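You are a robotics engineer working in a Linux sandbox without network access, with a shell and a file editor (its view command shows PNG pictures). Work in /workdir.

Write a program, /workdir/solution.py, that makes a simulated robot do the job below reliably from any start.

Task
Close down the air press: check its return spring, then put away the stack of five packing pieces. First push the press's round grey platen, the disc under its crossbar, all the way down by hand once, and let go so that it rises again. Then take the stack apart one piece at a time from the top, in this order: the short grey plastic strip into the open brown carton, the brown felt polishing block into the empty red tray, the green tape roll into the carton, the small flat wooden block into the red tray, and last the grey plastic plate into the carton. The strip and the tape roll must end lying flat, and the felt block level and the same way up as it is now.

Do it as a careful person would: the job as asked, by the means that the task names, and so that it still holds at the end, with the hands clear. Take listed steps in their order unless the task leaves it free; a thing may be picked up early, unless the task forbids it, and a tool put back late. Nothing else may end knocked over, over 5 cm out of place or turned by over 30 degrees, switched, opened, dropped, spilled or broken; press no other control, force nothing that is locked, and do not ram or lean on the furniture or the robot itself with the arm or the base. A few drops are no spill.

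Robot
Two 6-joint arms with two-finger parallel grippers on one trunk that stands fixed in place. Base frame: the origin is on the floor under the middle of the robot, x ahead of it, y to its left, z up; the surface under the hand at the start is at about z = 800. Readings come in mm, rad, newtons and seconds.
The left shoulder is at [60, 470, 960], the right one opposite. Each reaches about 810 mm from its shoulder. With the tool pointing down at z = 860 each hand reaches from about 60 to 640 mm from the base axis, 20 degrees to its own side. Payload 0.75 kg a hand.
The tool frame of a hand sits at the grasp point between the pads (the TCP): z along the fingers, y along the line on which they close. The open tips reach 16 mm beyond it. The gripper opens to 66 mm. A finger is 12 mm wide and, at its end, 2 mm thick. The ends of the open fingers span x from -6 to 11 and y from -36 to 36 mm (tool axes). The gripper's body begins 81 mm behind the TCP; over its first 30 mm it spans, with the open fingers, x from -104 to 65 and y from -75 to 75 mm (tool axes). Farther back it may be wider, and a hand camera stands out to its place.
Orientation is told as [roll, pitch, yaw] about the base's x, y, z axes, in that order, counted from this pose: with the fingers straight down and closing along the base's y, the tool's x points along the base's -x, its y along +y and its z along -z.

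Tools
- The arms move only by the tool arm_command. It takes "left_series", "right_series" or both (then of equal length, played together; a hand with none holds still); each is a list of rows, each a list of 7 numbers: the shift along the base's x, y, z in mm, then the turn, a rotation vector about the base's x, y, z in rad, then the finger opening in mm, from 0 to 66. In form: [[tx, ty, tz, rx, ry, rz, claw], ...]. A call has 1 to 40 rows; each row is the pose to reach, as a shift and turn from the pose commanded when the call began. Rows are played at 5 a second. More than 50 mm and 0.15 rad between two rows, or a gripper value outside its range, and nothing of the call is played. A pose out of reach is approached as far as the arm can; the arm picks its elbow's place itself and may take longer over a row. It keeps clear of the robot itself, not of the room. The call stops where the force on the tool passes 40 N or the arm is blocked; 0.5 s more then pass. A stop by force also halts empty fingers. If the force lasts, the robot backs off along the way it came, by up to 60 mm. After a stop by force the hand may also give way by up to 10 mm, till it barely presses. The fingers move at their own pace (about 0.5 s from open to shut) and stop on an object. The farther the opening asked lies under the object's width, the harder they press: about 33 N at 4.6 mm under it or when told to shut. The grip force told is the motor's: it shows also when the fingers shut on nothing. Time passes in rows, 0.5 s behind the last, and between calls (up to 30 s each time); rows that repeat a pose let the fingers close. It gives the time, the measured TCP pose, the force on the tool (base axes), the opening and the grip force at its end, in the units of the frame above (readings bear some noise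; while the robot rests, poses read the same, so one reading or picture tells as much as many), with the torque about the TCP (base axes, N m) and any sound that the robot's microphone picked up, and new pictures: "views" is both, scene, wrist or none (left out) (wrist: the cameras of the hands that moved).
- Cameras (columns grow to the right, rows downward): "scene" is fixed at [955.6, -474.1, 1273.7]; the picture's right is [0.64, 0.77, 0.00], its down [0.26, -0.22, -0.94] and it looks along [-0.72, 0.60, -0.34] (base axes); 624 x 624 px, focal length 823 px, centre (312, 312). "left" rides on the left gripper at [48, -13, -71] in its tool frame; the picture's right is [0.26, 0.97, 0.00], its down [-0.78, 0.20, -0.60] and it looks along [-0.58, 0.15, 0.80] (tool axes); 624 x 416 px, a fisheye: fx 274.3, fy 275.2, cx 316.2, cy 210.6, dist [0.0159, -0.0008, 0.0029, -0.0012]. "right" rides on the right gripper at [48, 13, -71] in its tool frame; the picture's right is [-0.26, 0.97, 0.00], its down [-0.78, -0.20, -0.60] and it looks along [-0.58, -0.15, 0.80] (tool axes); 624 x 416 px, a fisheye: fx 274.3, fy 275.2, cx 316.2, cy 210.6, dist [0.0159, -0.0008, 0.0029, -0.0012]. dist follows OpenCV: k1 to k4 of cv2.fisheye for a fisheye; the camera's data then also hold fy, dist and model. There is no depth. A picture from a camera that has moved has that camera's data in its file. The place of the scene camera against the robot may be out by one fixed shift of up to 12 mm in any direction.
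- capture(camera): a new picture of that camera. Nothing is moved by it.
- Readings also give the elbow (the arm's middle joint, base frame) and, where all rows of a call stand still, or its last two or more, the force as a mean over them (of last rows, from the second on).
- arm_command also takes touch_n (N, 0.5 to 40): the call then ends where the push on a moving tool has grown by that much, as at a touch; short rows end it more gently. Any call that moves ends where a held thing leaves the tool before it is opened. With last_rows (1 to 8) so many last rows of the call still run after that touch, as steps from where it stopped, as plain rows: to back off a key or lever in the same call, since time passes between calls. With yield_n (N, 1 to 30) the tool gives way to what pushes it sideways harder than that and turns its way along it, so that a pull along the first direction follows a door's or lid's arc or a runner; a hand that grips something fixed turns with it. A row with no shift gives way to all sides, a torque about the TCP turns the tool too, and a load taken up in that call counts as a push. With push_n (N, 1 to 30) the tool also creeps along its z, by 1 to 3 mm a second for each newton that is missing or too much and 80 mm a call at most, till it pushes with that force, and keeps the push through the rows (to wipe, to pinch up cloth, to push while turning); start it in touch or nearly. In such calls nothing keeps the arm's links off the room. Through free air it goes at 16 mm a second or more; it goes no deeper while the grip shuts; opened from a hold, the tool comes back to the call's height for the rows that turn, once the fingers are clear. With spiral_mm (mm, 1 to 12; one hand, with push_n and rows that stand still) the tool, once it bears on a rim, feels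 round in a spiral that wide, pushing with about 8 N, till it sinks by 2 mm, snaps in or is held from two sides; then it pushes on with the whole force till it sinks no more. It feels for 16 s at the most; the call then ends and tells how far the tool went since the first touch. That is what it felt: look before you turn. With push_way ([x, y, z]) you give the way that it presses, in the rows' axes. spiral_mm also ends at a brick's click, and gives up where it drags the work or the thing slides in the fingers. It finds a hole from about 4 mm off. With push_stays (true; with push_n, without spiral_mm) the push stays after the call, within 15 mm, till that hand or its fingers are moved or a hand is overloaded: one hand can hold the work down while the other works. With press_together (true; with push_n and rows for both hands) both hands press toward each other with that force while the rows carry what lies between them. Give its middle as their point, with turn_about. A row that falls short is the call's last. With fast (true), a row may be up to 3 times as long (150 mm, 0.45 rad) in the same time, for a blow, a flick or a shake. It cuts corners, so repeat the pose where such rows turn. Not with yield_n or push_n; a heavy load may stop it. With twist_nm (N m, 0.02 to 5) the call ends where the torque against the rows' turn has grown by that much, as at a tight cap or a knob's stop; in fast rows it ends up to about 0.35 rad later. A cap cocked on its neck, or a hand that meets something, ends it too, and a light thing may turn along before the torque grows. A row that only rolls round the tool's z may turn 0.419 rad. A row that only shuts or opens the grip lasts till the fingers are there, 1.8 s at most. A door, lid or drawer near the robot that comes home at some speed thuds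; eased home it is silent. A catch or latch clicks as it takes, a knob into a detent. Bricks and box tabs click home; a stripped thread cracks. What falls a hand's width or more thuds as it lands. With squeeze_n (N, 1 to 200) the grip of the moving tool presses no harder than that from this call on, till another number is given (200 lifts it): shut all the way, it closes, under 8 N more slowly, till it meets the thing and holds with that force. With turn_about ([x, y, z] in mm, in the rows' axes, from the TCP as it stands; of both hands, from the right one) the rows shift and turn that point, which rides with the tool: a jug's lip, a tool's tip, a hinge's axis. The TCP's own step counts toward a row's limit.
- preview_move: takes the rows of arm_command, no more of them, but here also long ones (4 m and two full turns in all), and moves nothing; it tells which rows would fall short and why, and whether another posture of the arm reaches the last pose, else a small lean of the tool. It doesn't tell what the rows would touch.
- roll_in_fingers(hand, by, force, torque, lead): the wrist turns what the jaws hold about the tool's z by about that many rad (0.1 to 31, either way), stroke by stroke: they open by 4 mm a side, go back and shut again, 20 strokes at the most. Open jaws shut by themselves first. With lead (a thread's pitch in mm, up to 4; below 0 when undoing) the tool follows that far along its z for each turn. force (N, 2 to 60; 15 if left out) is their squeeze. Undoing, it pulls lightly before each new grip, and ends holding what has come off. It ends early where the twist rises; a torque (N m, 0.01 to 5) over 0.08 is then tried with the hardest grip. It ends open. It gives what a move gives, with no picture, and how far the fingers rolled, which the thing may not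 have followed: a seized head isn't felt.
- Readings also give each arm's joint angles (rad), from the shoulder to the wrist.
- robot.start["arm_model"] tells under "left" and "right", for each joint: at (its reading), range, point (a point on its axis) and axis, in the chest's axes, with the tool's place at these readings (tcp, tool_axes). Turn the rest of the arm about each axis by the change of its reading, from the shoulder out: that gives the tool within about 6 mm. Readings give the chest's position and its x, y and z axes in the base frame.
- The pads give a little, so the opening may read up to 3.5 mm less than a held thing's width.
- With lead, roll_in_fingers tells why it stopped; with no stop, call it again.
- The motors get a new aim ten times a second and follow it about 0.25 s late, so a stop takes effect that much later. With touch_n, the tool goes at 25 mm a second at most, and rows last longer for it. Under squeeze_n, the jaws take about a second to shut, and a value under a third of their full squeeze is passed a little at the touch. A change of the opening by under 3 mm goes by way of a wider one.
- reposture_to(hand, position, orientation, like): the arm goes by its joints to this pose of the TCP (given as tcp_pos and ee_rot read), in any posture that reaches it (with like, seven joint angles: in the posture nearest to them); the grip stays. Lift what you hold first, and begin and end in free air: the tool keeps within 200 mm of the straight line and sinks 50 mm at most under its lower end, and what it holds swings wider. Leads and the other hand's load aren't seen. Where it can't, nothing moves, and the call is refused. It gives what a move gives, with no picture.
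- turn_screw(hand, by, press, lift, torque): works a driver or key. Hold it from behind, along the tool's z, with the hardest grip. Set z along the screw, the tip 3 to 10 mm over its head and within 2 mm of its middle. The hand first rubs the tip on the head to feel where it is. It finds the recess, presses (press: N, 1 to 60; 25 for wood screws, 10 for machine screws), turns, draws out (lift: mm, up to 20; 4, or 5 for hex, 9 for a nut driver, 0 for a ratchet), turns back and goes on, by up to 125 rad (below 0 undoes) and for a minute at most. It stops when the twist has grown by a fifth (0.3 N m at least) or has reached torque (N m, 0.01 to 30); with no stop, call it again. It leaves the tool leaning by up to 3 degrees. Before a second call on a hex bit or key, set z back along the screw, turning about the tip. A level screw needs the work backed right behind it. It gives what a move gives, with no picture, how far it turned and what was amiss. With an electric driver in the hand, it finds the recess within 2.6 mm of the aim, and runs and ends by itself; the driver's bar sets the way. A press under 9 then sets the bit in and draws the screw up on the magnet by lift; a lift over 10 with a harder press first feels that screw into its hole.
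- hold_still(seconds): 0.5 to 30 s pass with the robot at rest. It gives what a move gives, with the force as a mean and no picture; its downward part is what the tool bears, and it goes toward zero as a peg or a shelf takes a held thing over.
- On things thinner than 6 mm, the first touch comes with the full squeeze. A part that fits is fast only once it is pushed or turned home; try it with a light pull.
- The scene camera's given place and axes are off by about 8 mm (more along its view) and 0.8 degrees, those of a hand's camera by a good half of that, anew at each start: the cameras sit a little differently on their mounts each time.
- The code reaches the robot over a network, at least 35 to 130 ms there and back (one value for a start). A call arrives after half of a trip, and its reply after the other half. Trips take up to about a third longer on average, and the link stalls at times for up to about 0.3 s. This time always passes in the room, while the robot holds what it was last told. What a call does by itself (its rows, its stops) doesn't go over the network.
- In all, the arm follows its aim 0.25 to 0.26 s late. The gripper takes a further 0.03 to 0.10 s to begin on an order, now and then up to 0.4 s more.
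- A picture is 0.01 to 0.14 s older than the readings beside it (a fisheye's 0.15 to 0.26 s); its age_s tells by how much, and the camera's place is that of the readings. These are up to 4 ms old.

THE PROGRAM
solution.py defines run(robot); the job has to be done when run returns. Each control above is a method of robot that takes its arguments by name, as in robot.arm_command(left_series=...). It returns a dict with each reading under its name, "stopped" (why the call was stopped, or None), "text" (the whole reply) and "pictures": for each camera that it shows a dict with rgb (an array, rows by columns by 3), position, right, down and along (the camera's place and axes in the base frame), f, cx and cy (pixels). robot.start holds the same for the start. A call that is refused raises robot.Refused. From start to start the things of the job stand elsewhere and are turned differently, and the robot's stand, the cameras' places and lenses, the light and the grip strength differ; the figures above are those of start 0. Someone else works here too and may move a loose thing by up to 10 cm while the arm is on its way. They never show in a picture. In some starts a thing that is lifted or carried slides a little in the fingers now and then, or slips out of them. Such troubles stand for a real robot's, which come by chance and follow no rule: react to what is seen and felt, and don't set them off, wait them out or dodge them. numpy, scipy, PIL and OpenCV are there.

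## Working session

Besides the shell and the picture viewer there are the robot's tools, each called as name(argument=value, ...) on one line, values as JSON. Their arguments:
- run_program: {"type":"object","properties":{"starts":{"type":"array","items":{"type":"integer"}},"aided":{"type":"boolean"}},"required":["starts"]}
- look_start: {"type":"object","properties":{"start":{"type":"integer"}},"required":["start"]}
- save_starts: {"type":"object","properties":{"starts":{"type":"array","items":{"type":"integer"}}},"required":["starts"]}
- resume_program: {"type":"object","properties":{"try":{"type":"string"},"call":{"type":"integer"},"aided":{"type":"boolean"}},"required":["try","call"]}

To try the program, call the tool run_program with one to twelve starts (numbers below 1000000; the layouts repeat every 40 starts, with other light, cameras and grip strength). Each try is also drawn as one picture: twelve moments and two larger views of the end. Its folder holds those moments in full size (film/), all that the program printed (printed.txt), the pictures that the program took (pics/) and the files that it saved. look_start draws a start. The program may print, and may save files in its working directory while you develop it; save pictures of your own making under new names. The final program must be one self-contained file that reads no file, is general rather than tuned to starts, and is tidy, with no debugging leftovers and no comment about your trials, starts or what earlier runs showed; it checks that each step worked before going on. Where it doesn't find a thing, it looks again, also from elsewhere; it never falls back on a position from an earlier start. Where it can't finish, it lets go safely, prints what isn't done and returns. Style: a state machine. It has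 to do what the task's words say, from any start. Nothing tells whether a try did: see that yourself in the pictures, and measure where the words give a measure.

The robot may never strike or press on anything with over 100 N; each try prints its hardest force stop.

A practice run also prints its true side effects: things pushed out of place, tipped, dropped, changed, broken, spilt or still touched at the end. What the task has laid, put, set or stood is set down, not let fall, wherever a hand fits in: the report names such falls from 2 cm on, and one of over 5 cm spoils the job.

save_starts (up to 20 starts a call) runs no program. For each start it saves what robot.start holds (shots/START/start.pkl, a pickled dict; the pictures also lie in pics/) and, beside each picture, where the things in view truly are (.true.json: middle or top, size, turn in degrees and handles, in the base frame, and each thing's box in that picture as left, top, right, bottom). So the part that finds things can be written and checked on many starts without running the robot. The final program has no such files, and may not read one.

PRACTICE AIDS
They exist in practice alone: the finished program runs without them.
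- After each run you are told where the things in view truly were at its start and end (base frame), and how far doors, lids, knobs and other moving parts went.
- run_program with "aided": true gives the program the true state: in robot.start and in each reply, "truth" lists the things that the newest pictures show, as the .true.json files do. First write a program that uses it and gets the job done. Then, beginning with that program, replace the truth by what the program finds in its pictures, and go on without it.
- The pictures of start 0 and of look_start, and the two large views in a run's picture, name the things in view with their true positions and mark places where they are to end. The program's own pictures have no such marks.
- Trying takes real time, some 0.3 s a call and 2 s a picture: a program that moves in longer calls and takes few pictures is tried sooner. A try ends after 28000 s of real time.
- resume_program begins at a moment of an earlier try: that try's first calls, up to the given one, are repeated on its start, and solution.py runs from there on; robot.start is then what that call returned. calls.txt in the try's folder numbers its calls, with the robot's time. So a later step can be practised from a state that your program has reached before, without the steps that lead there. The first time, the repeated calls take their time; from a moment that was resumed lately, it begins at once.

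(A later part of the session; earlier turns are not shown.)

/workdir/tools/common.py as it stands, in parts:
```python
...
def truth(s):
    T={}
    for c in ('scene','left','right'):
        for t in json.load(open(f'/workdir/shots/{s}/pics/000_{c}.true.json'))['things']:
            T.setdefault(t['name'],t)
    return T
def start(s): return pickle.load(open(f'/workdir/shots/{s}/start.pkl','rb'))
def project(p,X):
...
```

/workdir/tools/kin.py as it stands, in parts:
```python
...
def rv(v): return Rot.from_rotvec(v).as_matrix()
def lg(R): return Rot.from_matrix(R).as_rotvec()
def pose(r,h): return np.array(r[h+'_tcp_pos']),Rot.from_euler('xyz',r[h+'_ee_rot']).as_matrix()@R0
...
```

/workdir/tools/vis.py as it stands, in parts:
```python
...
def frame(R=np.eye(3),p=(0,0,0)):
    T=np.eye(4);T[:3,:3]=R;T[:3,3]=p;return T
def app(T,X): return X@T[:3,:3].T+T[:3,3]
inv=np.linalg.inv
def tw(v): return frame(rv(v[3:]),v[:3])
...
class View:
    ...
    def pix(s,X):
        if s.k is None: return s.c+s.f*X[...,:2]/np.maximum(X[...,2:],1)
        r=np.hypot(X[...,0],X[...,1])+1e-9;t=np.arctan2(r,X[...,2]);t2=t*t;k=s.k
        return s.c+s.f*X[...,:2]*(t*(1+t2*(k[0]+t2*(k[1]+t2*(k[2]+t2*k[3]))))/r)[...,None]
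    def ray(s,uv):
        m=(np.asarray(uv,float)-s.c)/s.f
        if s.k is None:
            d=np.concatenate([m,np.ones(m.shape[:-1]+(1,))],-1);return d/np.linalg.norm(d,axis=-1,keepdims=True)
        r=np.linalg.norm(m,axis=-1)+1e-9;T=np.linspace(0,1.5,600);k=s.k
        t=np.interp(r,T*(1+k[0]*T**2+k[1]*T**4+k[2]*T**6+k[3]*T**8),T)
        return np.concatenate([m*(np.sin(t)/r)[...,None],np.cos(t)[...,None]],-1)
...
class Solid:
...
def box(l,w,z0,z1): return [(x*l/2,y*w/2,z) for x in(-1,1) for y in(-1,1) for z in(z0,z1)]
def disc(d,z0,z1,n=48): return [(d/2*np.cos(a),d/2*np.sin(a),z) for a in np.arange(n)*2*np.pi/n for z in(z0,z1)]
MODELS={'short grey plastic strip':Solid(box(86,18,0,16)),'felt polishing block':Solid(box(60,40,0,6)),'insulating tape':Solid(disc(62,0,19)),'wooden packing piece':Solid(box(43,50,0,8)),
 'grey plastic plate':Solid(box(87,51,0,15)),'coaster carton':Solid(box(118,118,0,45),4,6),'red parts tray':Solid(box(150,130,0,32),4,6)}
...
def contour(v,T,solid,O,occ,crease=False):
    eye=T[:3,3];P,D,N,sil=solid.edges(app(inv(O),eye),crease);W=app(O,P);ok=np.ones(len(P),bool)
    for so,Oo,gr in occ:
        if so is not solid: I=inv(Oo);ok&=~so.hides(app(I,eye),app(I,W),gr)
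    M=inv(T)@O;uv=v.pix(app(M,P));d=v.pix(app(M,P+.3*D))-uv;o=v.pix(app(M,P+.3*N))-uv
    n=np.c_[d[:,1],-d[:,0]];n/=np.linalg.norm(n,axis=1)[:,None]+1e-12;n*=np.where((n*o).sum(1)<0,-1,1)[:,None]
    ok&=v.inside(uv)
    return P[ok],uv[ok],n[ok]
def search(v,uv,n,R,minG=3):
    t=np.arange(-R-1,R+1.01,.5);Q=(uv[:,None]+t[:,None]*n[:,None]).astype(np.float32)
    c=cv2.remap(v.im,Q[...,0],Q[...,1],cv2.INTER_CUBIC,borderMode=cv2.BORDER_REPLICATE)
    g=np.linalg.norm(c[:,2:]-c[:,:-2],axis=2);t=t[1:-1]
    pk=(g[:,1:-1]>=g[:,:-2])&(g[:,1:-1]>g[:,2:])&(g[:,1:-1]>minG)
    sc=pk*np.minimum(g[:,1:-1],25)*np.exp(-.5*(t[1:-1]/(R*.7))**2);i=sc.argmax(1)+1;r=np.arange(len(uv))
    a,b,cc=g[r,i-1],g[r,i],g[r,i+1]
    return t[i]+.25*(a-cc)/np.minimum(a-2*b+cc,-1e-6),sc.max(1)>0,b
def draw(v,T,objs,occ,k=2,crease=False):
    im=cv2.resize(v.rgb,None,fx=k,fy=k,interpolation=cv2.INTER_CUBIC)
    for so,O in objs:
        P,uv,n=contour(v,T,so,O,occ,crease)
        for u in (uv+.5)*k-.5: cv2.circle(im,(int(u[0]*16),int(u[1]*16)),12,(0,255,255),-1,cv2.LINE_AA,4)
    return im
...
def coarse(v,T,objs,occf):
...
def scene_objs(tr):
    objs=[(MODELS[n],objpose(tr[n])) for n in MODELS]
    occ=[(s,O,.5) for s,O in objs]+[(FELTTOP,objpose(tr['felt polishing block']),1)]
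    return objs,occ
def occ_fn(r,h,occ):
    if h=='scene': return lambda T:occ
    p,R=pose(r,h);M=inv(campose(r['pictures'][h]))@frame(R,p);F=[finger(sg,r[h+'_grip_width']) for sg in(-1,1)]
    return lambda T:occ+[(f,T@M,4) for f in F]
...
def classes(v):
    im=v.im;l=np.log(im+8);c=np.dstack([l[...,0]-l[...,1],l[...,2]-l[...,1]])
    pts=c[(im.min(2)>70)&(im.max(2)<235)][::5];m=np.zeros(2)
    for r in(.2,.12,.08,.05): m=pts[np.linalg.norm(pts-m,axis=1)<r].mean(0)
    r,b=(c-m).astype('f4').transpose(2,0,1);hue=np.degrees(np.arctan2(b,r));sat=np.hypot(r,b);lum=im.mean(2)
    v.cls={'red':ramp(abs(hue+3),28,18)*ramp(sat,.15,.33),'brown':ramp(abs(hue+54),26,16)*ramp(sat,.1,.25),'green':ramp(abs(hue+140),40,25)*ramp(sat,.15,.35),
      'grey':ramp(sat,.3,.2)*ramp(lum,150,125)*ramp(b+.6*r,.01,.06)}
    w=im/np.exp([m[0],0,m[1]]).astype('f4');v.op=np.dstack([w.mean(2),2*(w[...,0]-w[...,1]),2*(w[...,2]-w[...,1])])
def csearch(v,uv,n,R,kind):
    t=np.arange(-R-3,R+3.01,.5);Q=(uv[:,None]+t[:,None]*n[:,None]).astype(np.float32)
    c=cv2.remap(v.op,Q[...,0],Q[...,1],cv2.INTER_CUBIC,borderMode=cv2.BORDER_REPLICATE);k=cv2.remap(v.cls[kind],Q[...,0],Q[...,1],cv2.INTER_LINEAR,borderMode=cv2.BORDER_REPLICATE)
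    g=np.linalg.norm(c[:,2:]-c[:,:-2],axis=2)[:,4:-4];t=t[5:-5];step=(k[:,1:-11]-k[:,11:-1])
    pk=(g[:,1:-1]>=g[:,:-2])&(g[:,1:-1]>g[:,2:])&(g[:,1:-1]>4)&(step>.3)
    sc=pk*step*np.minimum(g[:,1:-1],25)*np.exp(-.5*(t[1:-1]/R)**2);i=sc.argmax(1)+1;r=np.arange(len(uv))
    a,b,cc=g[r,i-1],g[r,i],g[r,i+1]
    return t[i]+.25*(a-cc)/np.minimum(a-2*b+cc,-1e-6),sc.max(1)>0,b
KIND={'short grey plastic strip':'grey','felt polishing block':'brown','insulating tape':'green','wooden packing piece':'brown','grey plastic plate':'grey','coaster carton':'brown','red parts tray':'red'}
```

```bash
cd /workdir; cat > tools/fit_scene.py <<'E'
import sys; sys.path.insert(0,'/workdir/tools')
from vis import *; from common import *
np.set_printoptions(precision=1,suppress=True,linewidth=200)
C=pickle.load(open('tmp/startcams.pkl','rb'));names=list(MODELS)
def cfit(v,T,objs,occ,Rs,prior):
    x=np.r_[(inv(v.T)@T)[:3,3],lg((inv(v.T)@T)[:3,:3])]
    for R in Rs:
        T=v.T@tw(x);W=[];U=[];N=[]
        for j,(so,O) in enumerate(objs):
            if j in(1,3): continue
            P,uv,n=contour(v,T,so,O,occ)
            if len(P)==0: continue
            d,ok,g=csearch(v,uv,n,R,KIND[names[j]]);W.append(app(O,P)[ok]);U.append((uv+d[:,None]*n)[ok]);N.append(n[ok])
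        W,U,N=map(np.concatenate,(W,U,N))
        for it in range(4):
            f=lambda x:((v.pix(app(inv(v.T@tw(x)),W))-U)*N).sum(1)
            e=f(x);J=np.array([(f(x+d)-e)/1e-5 for d in np.eye(6)*1e-5]).T;w=1/(1+(e/(R/4))**2);x=x-np.linalg.solve(J.T@(J*w[:,None])+np.diag(prior**-2.),J.T@(w*e)+x/prior**2)
    return v.T@tw(x),e
MODELS['coaster carton']=Solid(box(117.4,117.4,45,45)[::2]+box(116.2,116.2,0,0)[::2],4,6);MODELS['red parts tray']=Solid(box(149.5,129.5,32,32)[::2]+box(148.2,128.2,0,0)[::2],4,6)
for so in(MODELS['coaster carton'],MODELS['red parts tray']):
    m=abs(so.D[:,2])<.5
    for a in('P','D','N1','N2','sharp'): setattr(so,a,getattr(so,a)[m])
for s in range(30):
    v=View(start(s)['pictures']['scene']);classes(v);objs,occ=scene_objs(truth(s))
    T,e=cfit(v,C[s,'scene'],objs,occ,(8,6,4,3,2),np.array([8,8,12,.012,.012,.012]));C[s,'scene']=T
    if s%3==0: print(s,T[:3,3]-v.T[:3,3],np.median(abs(e)).round(2))
pickle.dump(C,open('tmp/startcams2.pkl','wb'))
order=[0,20,25,3,8,24,19,29,21]
PT={'near':{20:(708,232),3:(368,765),19:(378,1357),29:(993,1404),25:(1603,342),24:(1640,812),0:(110,216)},'far':{20:(1146,300),3:(150,942),19:(160,1551),29:(870,1551),25:(1407,223),24:(1308,943)},
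'small':{20:(797,232),3:(498,872),19:(505,1465),29:(1137,1490),25:(1396,413),24:(1713,927),0:(177,212)},'top':{20:(938,24),19:(248,1208),29:(923,1224),24:(1450,625)},
'bedcorner':{20:(925,408),0:(310,372),3:(392,1078),8:(1030,1070),24:(1572,1083),19:(400,1668),29:(1058,1693)},'hosestart':{3:(320,655),8:(970,635),24:(1505,683),19:(322,1262),29:(1003,1273),25:(1415,67)},
'bluestart':{3:(458,862),8:(1122,882),19:(462,1460),29:(1092,1492),25:(1477,449)}}
for n,d in PT.items():
    A=np.zeros((3,3));b=np.zeros(3);rs=[]
    for s,uv in d.items():
        p=start(s)['pictures']['scene'];c=np.array(truth(s)['press platen']['centre']);u0=project(p,c)[0];k=300/(150*p['f']/np.linalg.norm(c-p['position']))
        u=u0+(np.array(uv)%600-300)/k;T=C[s,'scene'];r=T[:3,:3]@View(p).ray(u);o=T[:3,3]-c*[1,1,0];M=np.eye(3)-np.outer(r,r);A+=M;b+=M@o;rs.append((M,o))
    X=np.linalg.solve(A,b);print(n,X,np.array([np.linalg.norm(M@(X-o)) for M,o in rs]))
E
python3 tools/fit_scene.py
```

```text
0 [-0.2 -3.7 -4. ] 0.19
3 [-10.  -12.4 -13.7] 0.27
6 [0.4 8.1 2. ] 0.21
9 [1.8 8.7 5.7] 0.25
12 [ 1.5 -4.7 -5.6] 0.3
15 [-0.3  5.4 -7.4] 0.25
18 [-4.9 -0.4 -3.2] 0.26
21 [ 2.8  7.4 -8.3] 0.29
24 [-0.  15.2 -0.9] 0.24
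27 [ 2.3  5.4 -8.4] 0.34
near [-81.9 -65.3 970.6] [1.4 1.6 2.5 2.6 2.  8.1 2.6]
far [ 81.8  66.  971.1] [2.  1.1 1.1 1.6 2.6 2.8]
small [-109.9   16.3  933.7] [0.9 0.6 0.9 0.2 1.1 1.1 0.4]
top [   2.5   -0.2 1094. ] [3.2 1.7 1.8 0.4]
bedcorner [-32.5  44.1 859.5] [ 1.5  0.5  3.6  0.8 11.9  3.3  4.3]
hosestart [ -15.    39.1 1074. ] [1.7 1.8 2.2 2.3 2.1 1.2]
bluestart [-106.4  -20.5  924.1] [1.5 2.8 4.4 2.3 1.9]
```

```bash
cd /workdir; cat > tools/fit_press.py <<'E'
import sys; sys.path.insert(0,'/workdir/tools')
from vis import *; from common import *
np.set_printoptions(precision=2,suppress=True,linewidth=200)
C=pickle.load(open('tmp/startcams2.pkl','rb'))
PAR=dict(cx=0,cy=0,ang=38.6,barL=230,barW=20,barz0=951,barz1=967,px=82,py=65.5,pw=30,cylD=24,cyl1=1060,plD=70,pl0=927,pl1=939,sx=-110,sy=16.3,sD=9)
def parts(a):
    a=dict(zip(PAR,a));c=np.array([a['cx'],a['cy'],0])
    def A(p,l,w,z0,z1,yaw=0): return frame(rv([0,0,np.radians(yaw)]),c+[p[0],p[1],z0])@np.diag([l,w,z1-z0,1])
    return [('b',A((0,0),a['barL'],a['barW'],a['barz0'],a['barz1'],a['ang'])),('b',A((a['px'],a['py']),a['pw'],a['pw'],800,a['barz0'])),('b',A((-a['px'],-a['py']),a['pw'],a['pw'],800,a['barz0'])),
     ('d',A((0,0),a['cylD'],a['cylD'],a['barz1'],a['cyl1'])),('d',A((0,0),a['plD'],a['plD'],a['pl0'],a['pl1'])),('d',A((a['sx'],a['sy']),a['sD'],a['sD'],805,920))]
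def solids(a): return [Solid(app(A,np.array(box(1,1,0,1) if k=='b' else disc(1,0,1,36))),5,3) for k,A in parts(a)]
a=np.array(list(PAR.values()),float);a0=a.copy();shots=[]
for s in range(30):
    shots.append(dict(v=View(start(s)['pictures']['scene']),T=frame(p=-np.array(truth(s)['press platen']['centre'])*[1,1,0])@C[s,'scene'],sg=np.array([1.5,1.5,3,.001,.001,.001])))
L=pickle.load(open('runs/004_start20/log.pkl','rb'));SO=solids(a);I4=np.eye(4)
for i in range(72,83):
    r=L[i];v=View(r['pictures']['right']);p,R=pose(r,'right');M=inv(frame(R,p))@v.T;T=frame(p=[-651,93,0])@frame(rv(np.radians([-3.3,.6,3]))@R,p+[4,-4,0])@M
    of=occ_fn(r,'right',[(s,I4,0) for s in SO]);T=coarse(v,T,[(s,I4) for s in SO],of);shots.append(dict(v=v,T=T,r=r,sg=np.array([10,10,10,.04,.04,.04])))
X=np.zeros((len(shots),6));na=len(a)
for R in(6,5,4,3,2,2):
    SO=solids(a);occ=[(s,I4,0) for s in SO];AA=parts(a)
    for s,x in zip(shots,X):
        T=s['T']@tw(x);oc=occ_fn(s['r'],'right',occ)(T) if 'r' in s else occ;s['obs']=[];s['oc']=oc
        for j,so in enumerate(SO):
            P,uv,n=contour(s['v'],T,so,I4,oc,crease=j in(0,4))
            if len(P)==0: continue
            Q=app(inv(AA[j][1]),P);d,ok,g=search(s['v'],uv,n,R)
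            if j not in(0,4): ok&=(Q[:,2]>.01)&(Q[:,2]<.99)
            s['obs'].append((j,Q[ok],(uv+d[:,None]*n)[ok],n[ok]))
    for it in range(3):
        H=np.zeros((na+X.size,)*2);g=np.zeros(len(H));H[:na,:na]=np.eye(na)/9;g[:na]=(a-a0)/9;AS=[parts(a)]+[parts(a+d) for d in np.eye(na)*1e-4];E=[]
        for k,(s,x) in enumerate(zip(shots,X)):
            f=lambda A,x:np.concatenate([((s['v'].pix(app(inv(s['T']@tw(x))@A[j][1],Q))-U)*N).sum(1) for j,Q,U,N in s['obs']])
            e=f(AS[0],x);J=np.array([(f(A,x)-e)/1e-4 for A in AS[1:]]+[(f(AS[0],x+d)-e)/1e-5 for d in np.eye(6)*1e-5]).T;w=1/(1+(e/(R/4))**2);ix=np.r_[:na,na+6*k:na+6*k+6];E.append(e)
            H[np.ix_(ix,ix)]+=J.T@(J*w[:,None]);g[ix]+=J.T@(w*e);H[ix[na:],ix[na:]]+=s['sg']**-2;g[ix[na:]]+=x/s['sg']**2
        d=-np.linalg.solve(H,g);a+=d[:na];X+=d[na:].reshape(-1,6)
print(np.median(abs(np.concatenate(E))),{k:round(float(x),1) for k,x in zip(PAR,a)})
SO=solids(a);TT=[]
for k in(31,33,36,39):
    s=shots[k];TT.append(draw(s['v'],s['T']@tw(X[k]),[(so,I4) for so in SO],s['oc'],2,True)[:,200:1100])
cv2.imwrite('tmp/a.png',(255*(np.vstack([np.hstack(TT[:2]),np.hstack(TT[2:])])/255.)**.7).astype('u1')[...,::-1])
pickle.dump([s['T']@tw(x) for s,x in zip(shots,X)],open('tmp/presscams.pkl','wb'))
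for k in range(30,41):
    s=shots[k];p,R=pose(s['r'],'right');G=frame(p=[651,-93,0])@s['T']@tw(X[k])@inv(s['v'].T)@frame(R,p);print(G[:3,3]-p,np.degrees(lg(G[:3,:3]@R.T)))
E
time python3 tools/fit_press.py
```

```text
0.36832650595534017 {'cx': 1.4, 'cy': -0.1, 'ang': 39.1, 'barL': 228.0, 'barW': 20.1, 'barz0': 951.5, 'barz1': 969.4, 'px': 81.1, 'py': 64.4, 'pw': 27.5, 'cylD': 22.7, 'cyl1': 1060.0, 'plD': 72.8, 'pl0': 929.0, 'pl1': 936.8, 'sx': -111.0, 'sy': 16.6, 'sD': 9.3}
[-10.88  -7.34   5.29] [-3.46  1.18  1.95]
[ -9.94  -9.69 -10.63] [-5.91  3.14  1.82]
[ -2.43 -11.56   2.42] [-3.62  1.52  1.08]
[  2.68 -10.79   1.69] [-1.21  3.15  2.32]
[-6.1  -7.63  8.14] [-1.01  2.22  2.76]
[24.61  0.76 -6.63] [-2.66  1.68  1.29]
[  5.82 -10.21  -6.02] [-0.34 -0.73  4.47]
[  0.31 -11.61   8.31] [-4.14  3.16  2.87]
[ -3.64 -23.8    5.5 ] [-0.98  2.81  5.24]
[  4.7  -18.25   1.84] [-1.24  1.3   3.89]
[ 12.99 -13.44  -2.81] [-2.93  0.82  2.68]
real	0m16.897s
user	0m11.326s
sys	0m1.009s
```

View /workdir/tmp/a.png

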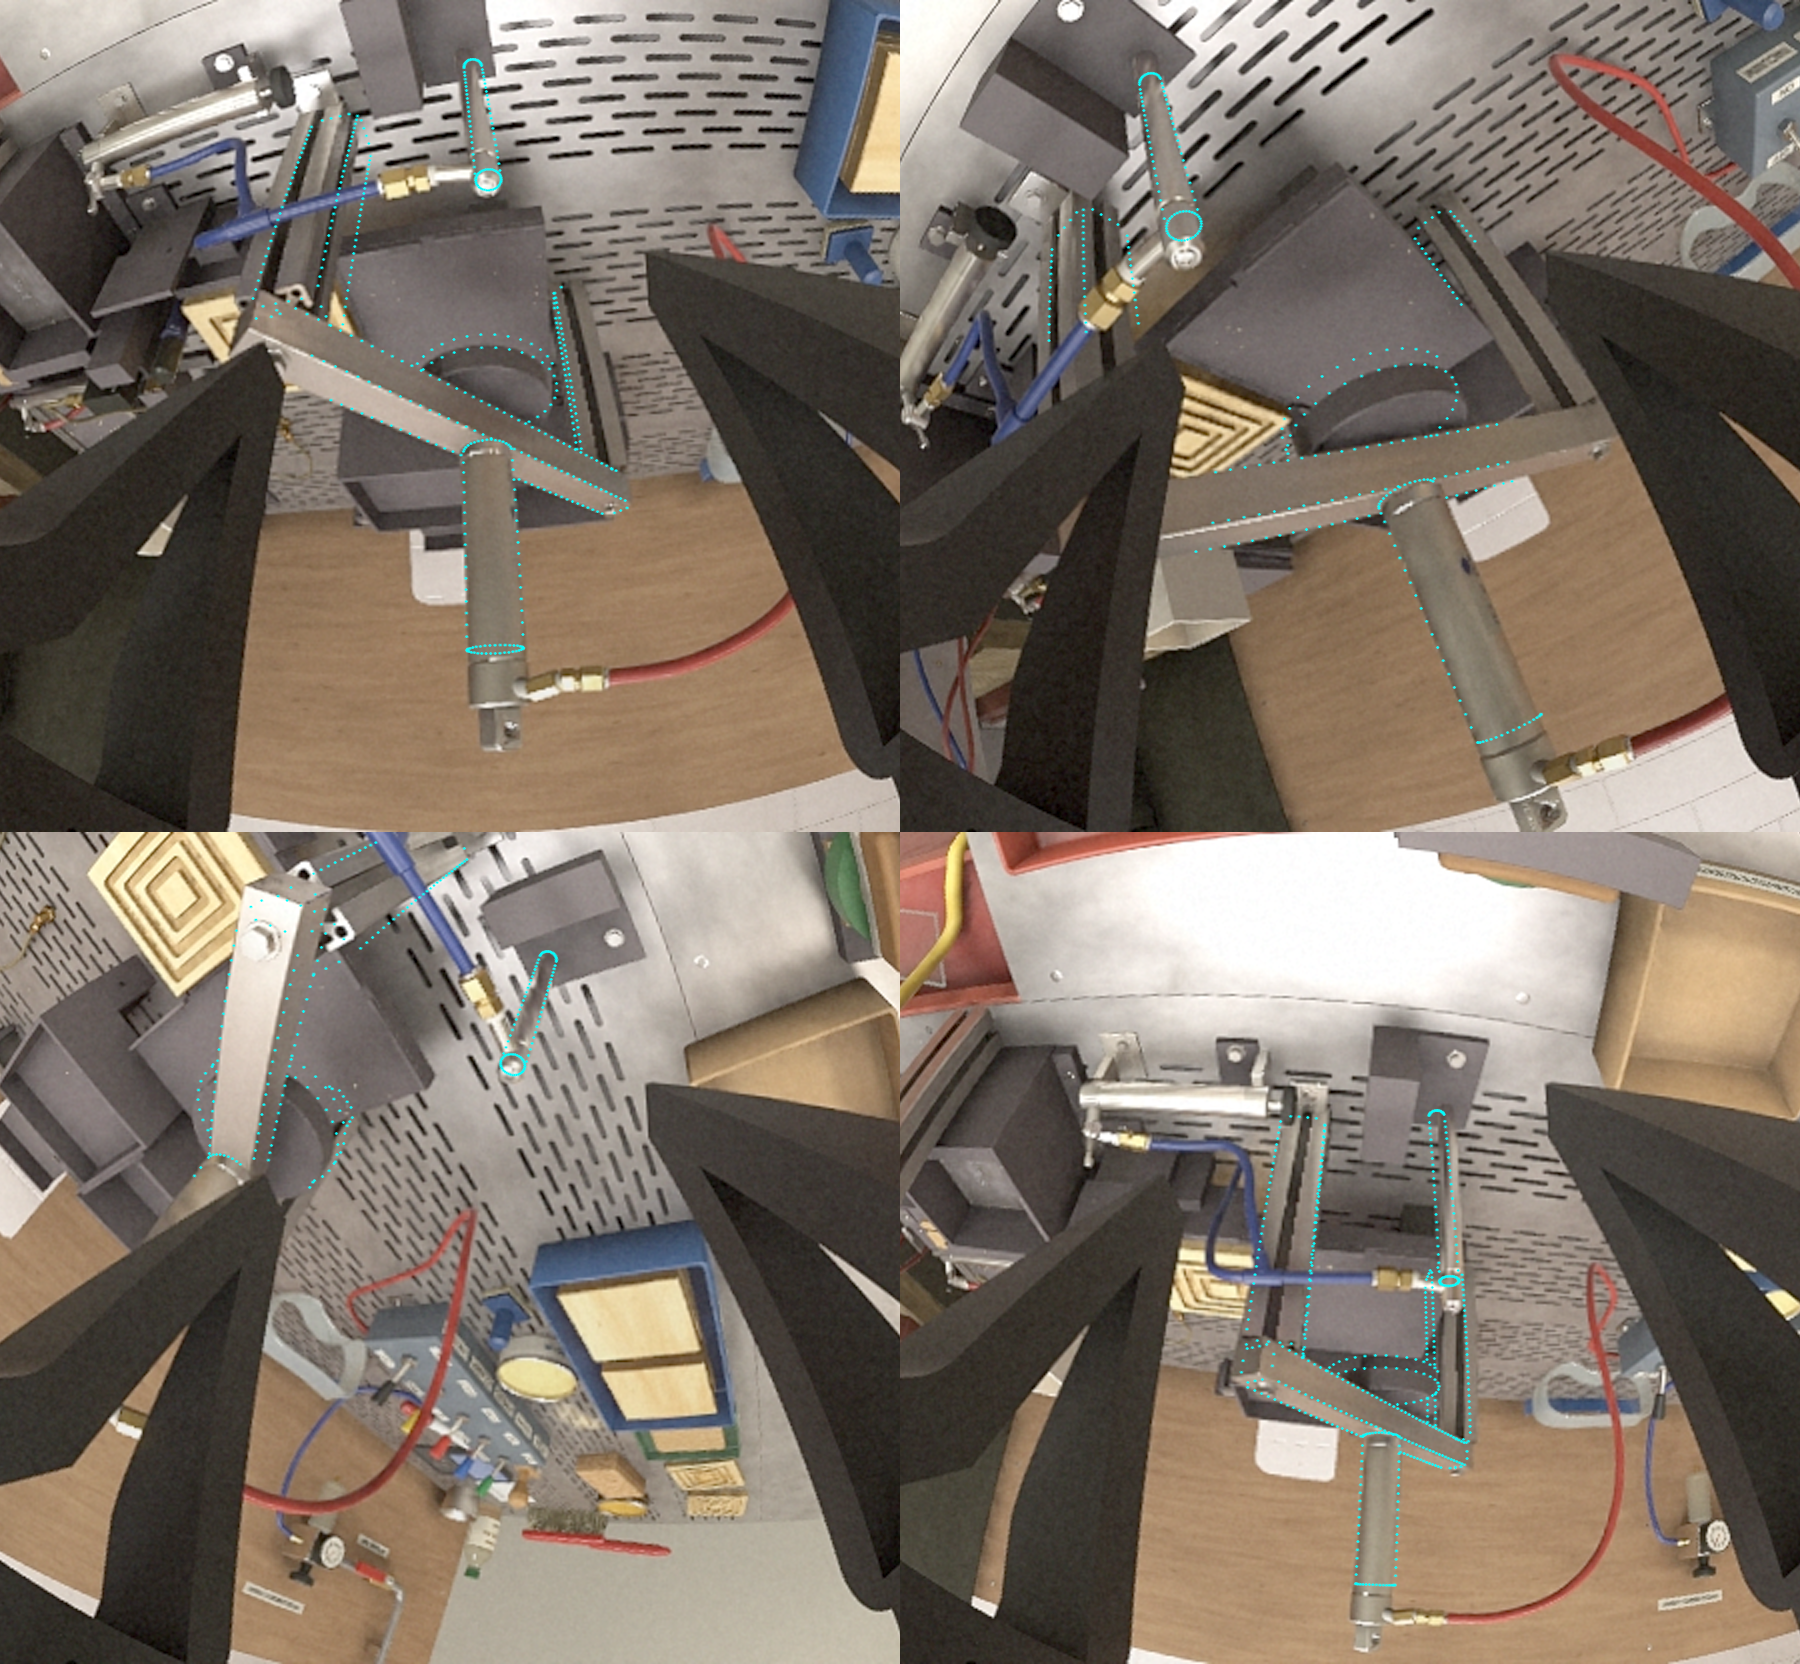

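```bash
cd /workdir; python3 - <<'E'
import sys; sys.path.insert(0,'/workdir/tools')
from vis import *; from common import *
L=pickle.load(open('runs/003_start0/log.pkl','rb'))
ps=[L[7]['pictures']['right'],L[10]['pictures']['right'],L[33]['pictures']['left'],start(2)['pictures']['right'],start(6)['pictures']['right'],start(4)['pictures']['right'],start(11)['pictures']['right'],start(16)['pictures']['left'],start(13)['pictures']['right']]
T=[]
for p in ps:
    v=View(p);classes(v);c=v.cls
    m=np.dstack([c['red']+c['brown'],c['green']+.7*c['brown']+.4*c['grey'],c['grey']]).clip(0,1)*255
    T.append(np.vstack([v.rgb[:240],m[:240].astype('u1')]))
cv2.imwrite('tmp/a.png',np.vstack([np.hstack(T[i:i+3]) for i in(0,3,6)])[...,::-1])
E
```

```text
(no output)
```

View /workdir/tmp/a.png

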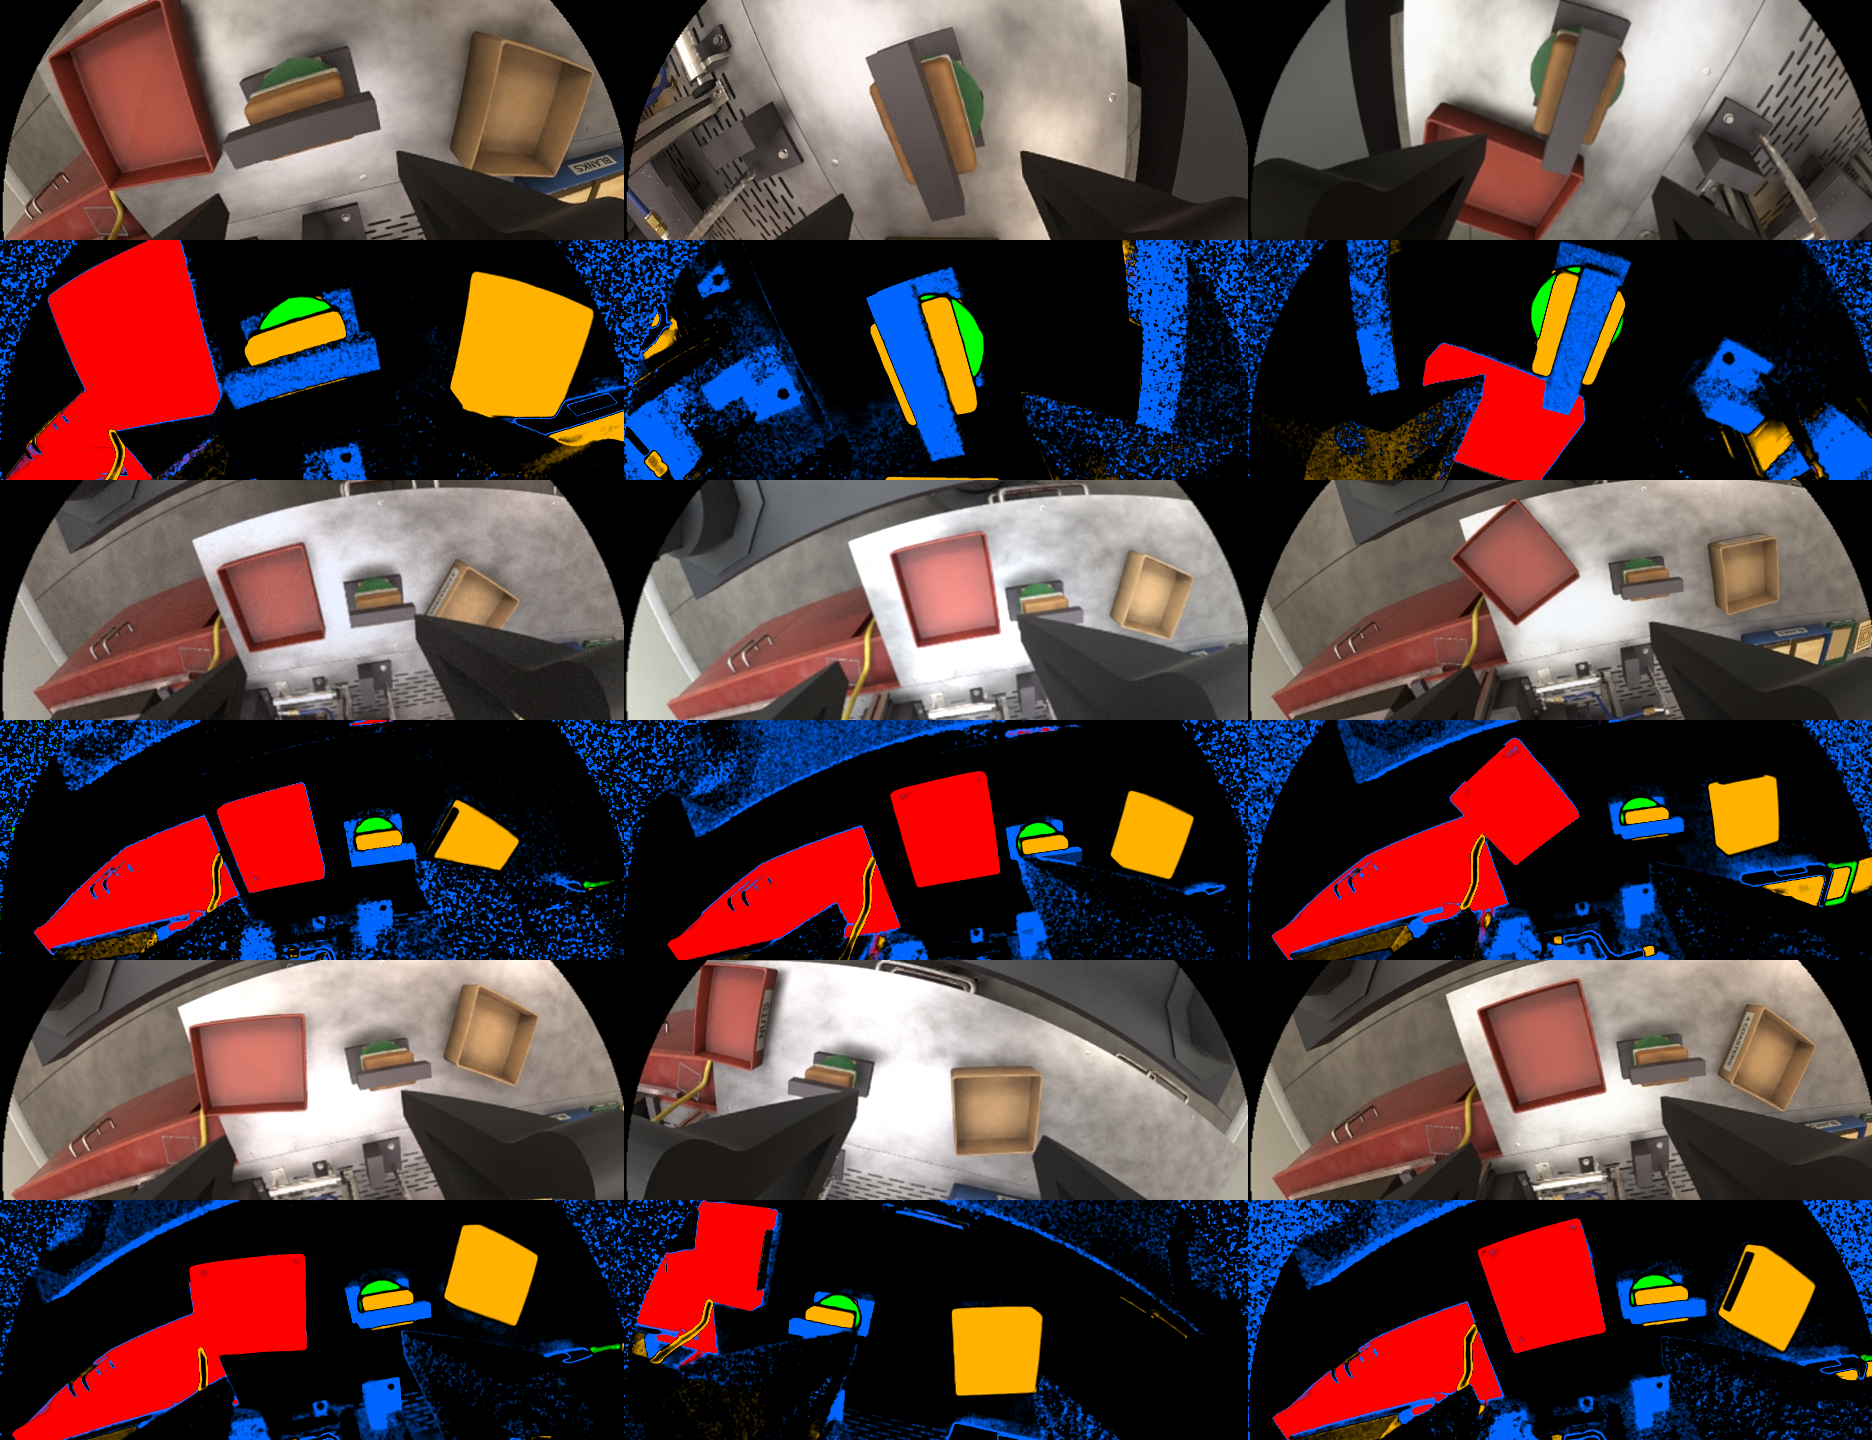

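```bash
cd /workdir; ls -la; ls tools tmp runs; wc -l tools/*.py; cat solution.py
```

```text
total 36
drwxr-xr-x  8 agent agent 4096 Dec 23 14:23 .
drwxr-xr-x 22 root  root  4096 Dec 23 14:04 ..
drwxr-xr-x  2 agent agent 4096 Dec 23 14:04 pics
drwxr-xr-x  4 agent agent 4096 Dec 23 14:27 runs
drwxr-xr-x 32 agent agent 4096 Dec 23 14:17 shots
-rw-r--r--  1 agent agent 1942 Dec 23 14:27 solution.py
drwxr-xr-x  3 agent agent 4096 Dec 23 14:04 start0
drwxr-xr-x  2 agent agent 4096 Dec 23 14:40 tmp
drwxr-xr-x  2 agent agent 4096 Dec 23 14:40 tools
runs:
003_start0
004_start20

tmp:
a.png
fingers.pkl
press.png
presscams.pkl
run3cams.pkl
run3true.pkl
scenes0.png
scenes1.png
stack.png
startcams.pkl
startcams2.pkl
wr.png

tools:
colstat.py
common.py
fit_finger.py
fit_global.py
fit_kin.py
fit_press.py
fit_run.py
fit_scene.py
fit_starts.py
kin.py
vis.py
   34 tools/colstat.py
   16 tools/common.py
   55 tools/fit_finger.py
   44 tools/fit_global.py
   18 tools/fit_kin.py
   44 tools/fit_press.py
   17 tools/fit_run.py
   38 tools/fit_scene.py
   12 tools/fit_starts.py
   29 tools/kin.py
  130 tools/vis.py
  437 total
import numpy as np, pickle, time
from scipy.spatial.transform import Rotation as Rot
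R0=np.diag([-1.,1,-1])
LOG=[]
def keep(tag,r):
    d=dict(r); d['tag']=tag; LOG.append(d); return r
def pose(r,h): return np.array(r[h+'_tcp_pos']),Rot.from_euler('xyz',r[h+'_ee_rot']).as_matrix()@R0
def ori(yaw,tilt=0,head=0):
    y,t,h=np.radians([yaw,tilt,head])
    return Rot.from_rotvec(t*np.array([np.sin(h),-np.cos(h),0])).as_matrix()@Rot.from_rotvec([0,0,y]).as_matrix()@R0
def run(robot):
    keep('start',robot.start)
    cmd={h:(pose(robot.start,h)[0]+[0,0,4],R0) for h in('left','right')}
    def go(h,p,R,g=66,views=None,tag='go',hold=2,**k):
        p0,Ra=cmd[h]; d=np.array(p)-p0; w=Rot.from_matrix(R@Ra.T).as_rotvec()
        n=int(max(1,np.ceil(np.linalg.norm(d)/30),np.ceil(np.linalg.norm(w)/.12)))
        rows=[list(d*i/n)+list(w*i/n)+[g] for i in list(range(1,n+1))+[n]*hold]
        if views: k['views']=views
        r=robot.arm_command(**{h+'_series':rows},**k); cmd[h]=(np.array(p,float),R)
        r['cmd']=cmd[h]; r['hand']=h; keep(tag,r)
        if r['stopped'] or 'reach' in r['text']: print(p,r['text'])
        return r
    try:
        go('left',[280,380,1100],ori(0))
        c=np.array([360,-80,1000.]);R=ori(90)
        go('right',c,R)
        for i in range(3): go('right',c,R,tag='rest')
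        for ax in (2,0,1):
            for d in [-3,-6,-9,-12,-15,-18,-21,-24,-21,-18,-15,-12,-9,-6,-3,0,3,6,9,6,3,0]:
                go('right',c+np.eye(3)[ax]*d,R,tag='step%d'%ax,hold=0)
        for p,o in [([400,-80,1060],(0,10,0)),([520,-80,1060],(0,25,0)),([580,-60,1030],(-20,35,0)),([590,-30,1000],(-45,40,0)),([540,0,1010],(-30,40,10)),([520,-30,1020],(60,30,30)),([560,-90,1060],(60,30,30)),([560,-170,1060],(40,30,30)),([500,-170,1040],(20,20,30)),([440,-100,980],(0,30,0)),([440,0,960],(-20,30,10))]:
            go('right',p,ori(*o),views='both',tag='press')
    finally:
        pickle.dump(LOG,open('log.pkl','wb'))
```

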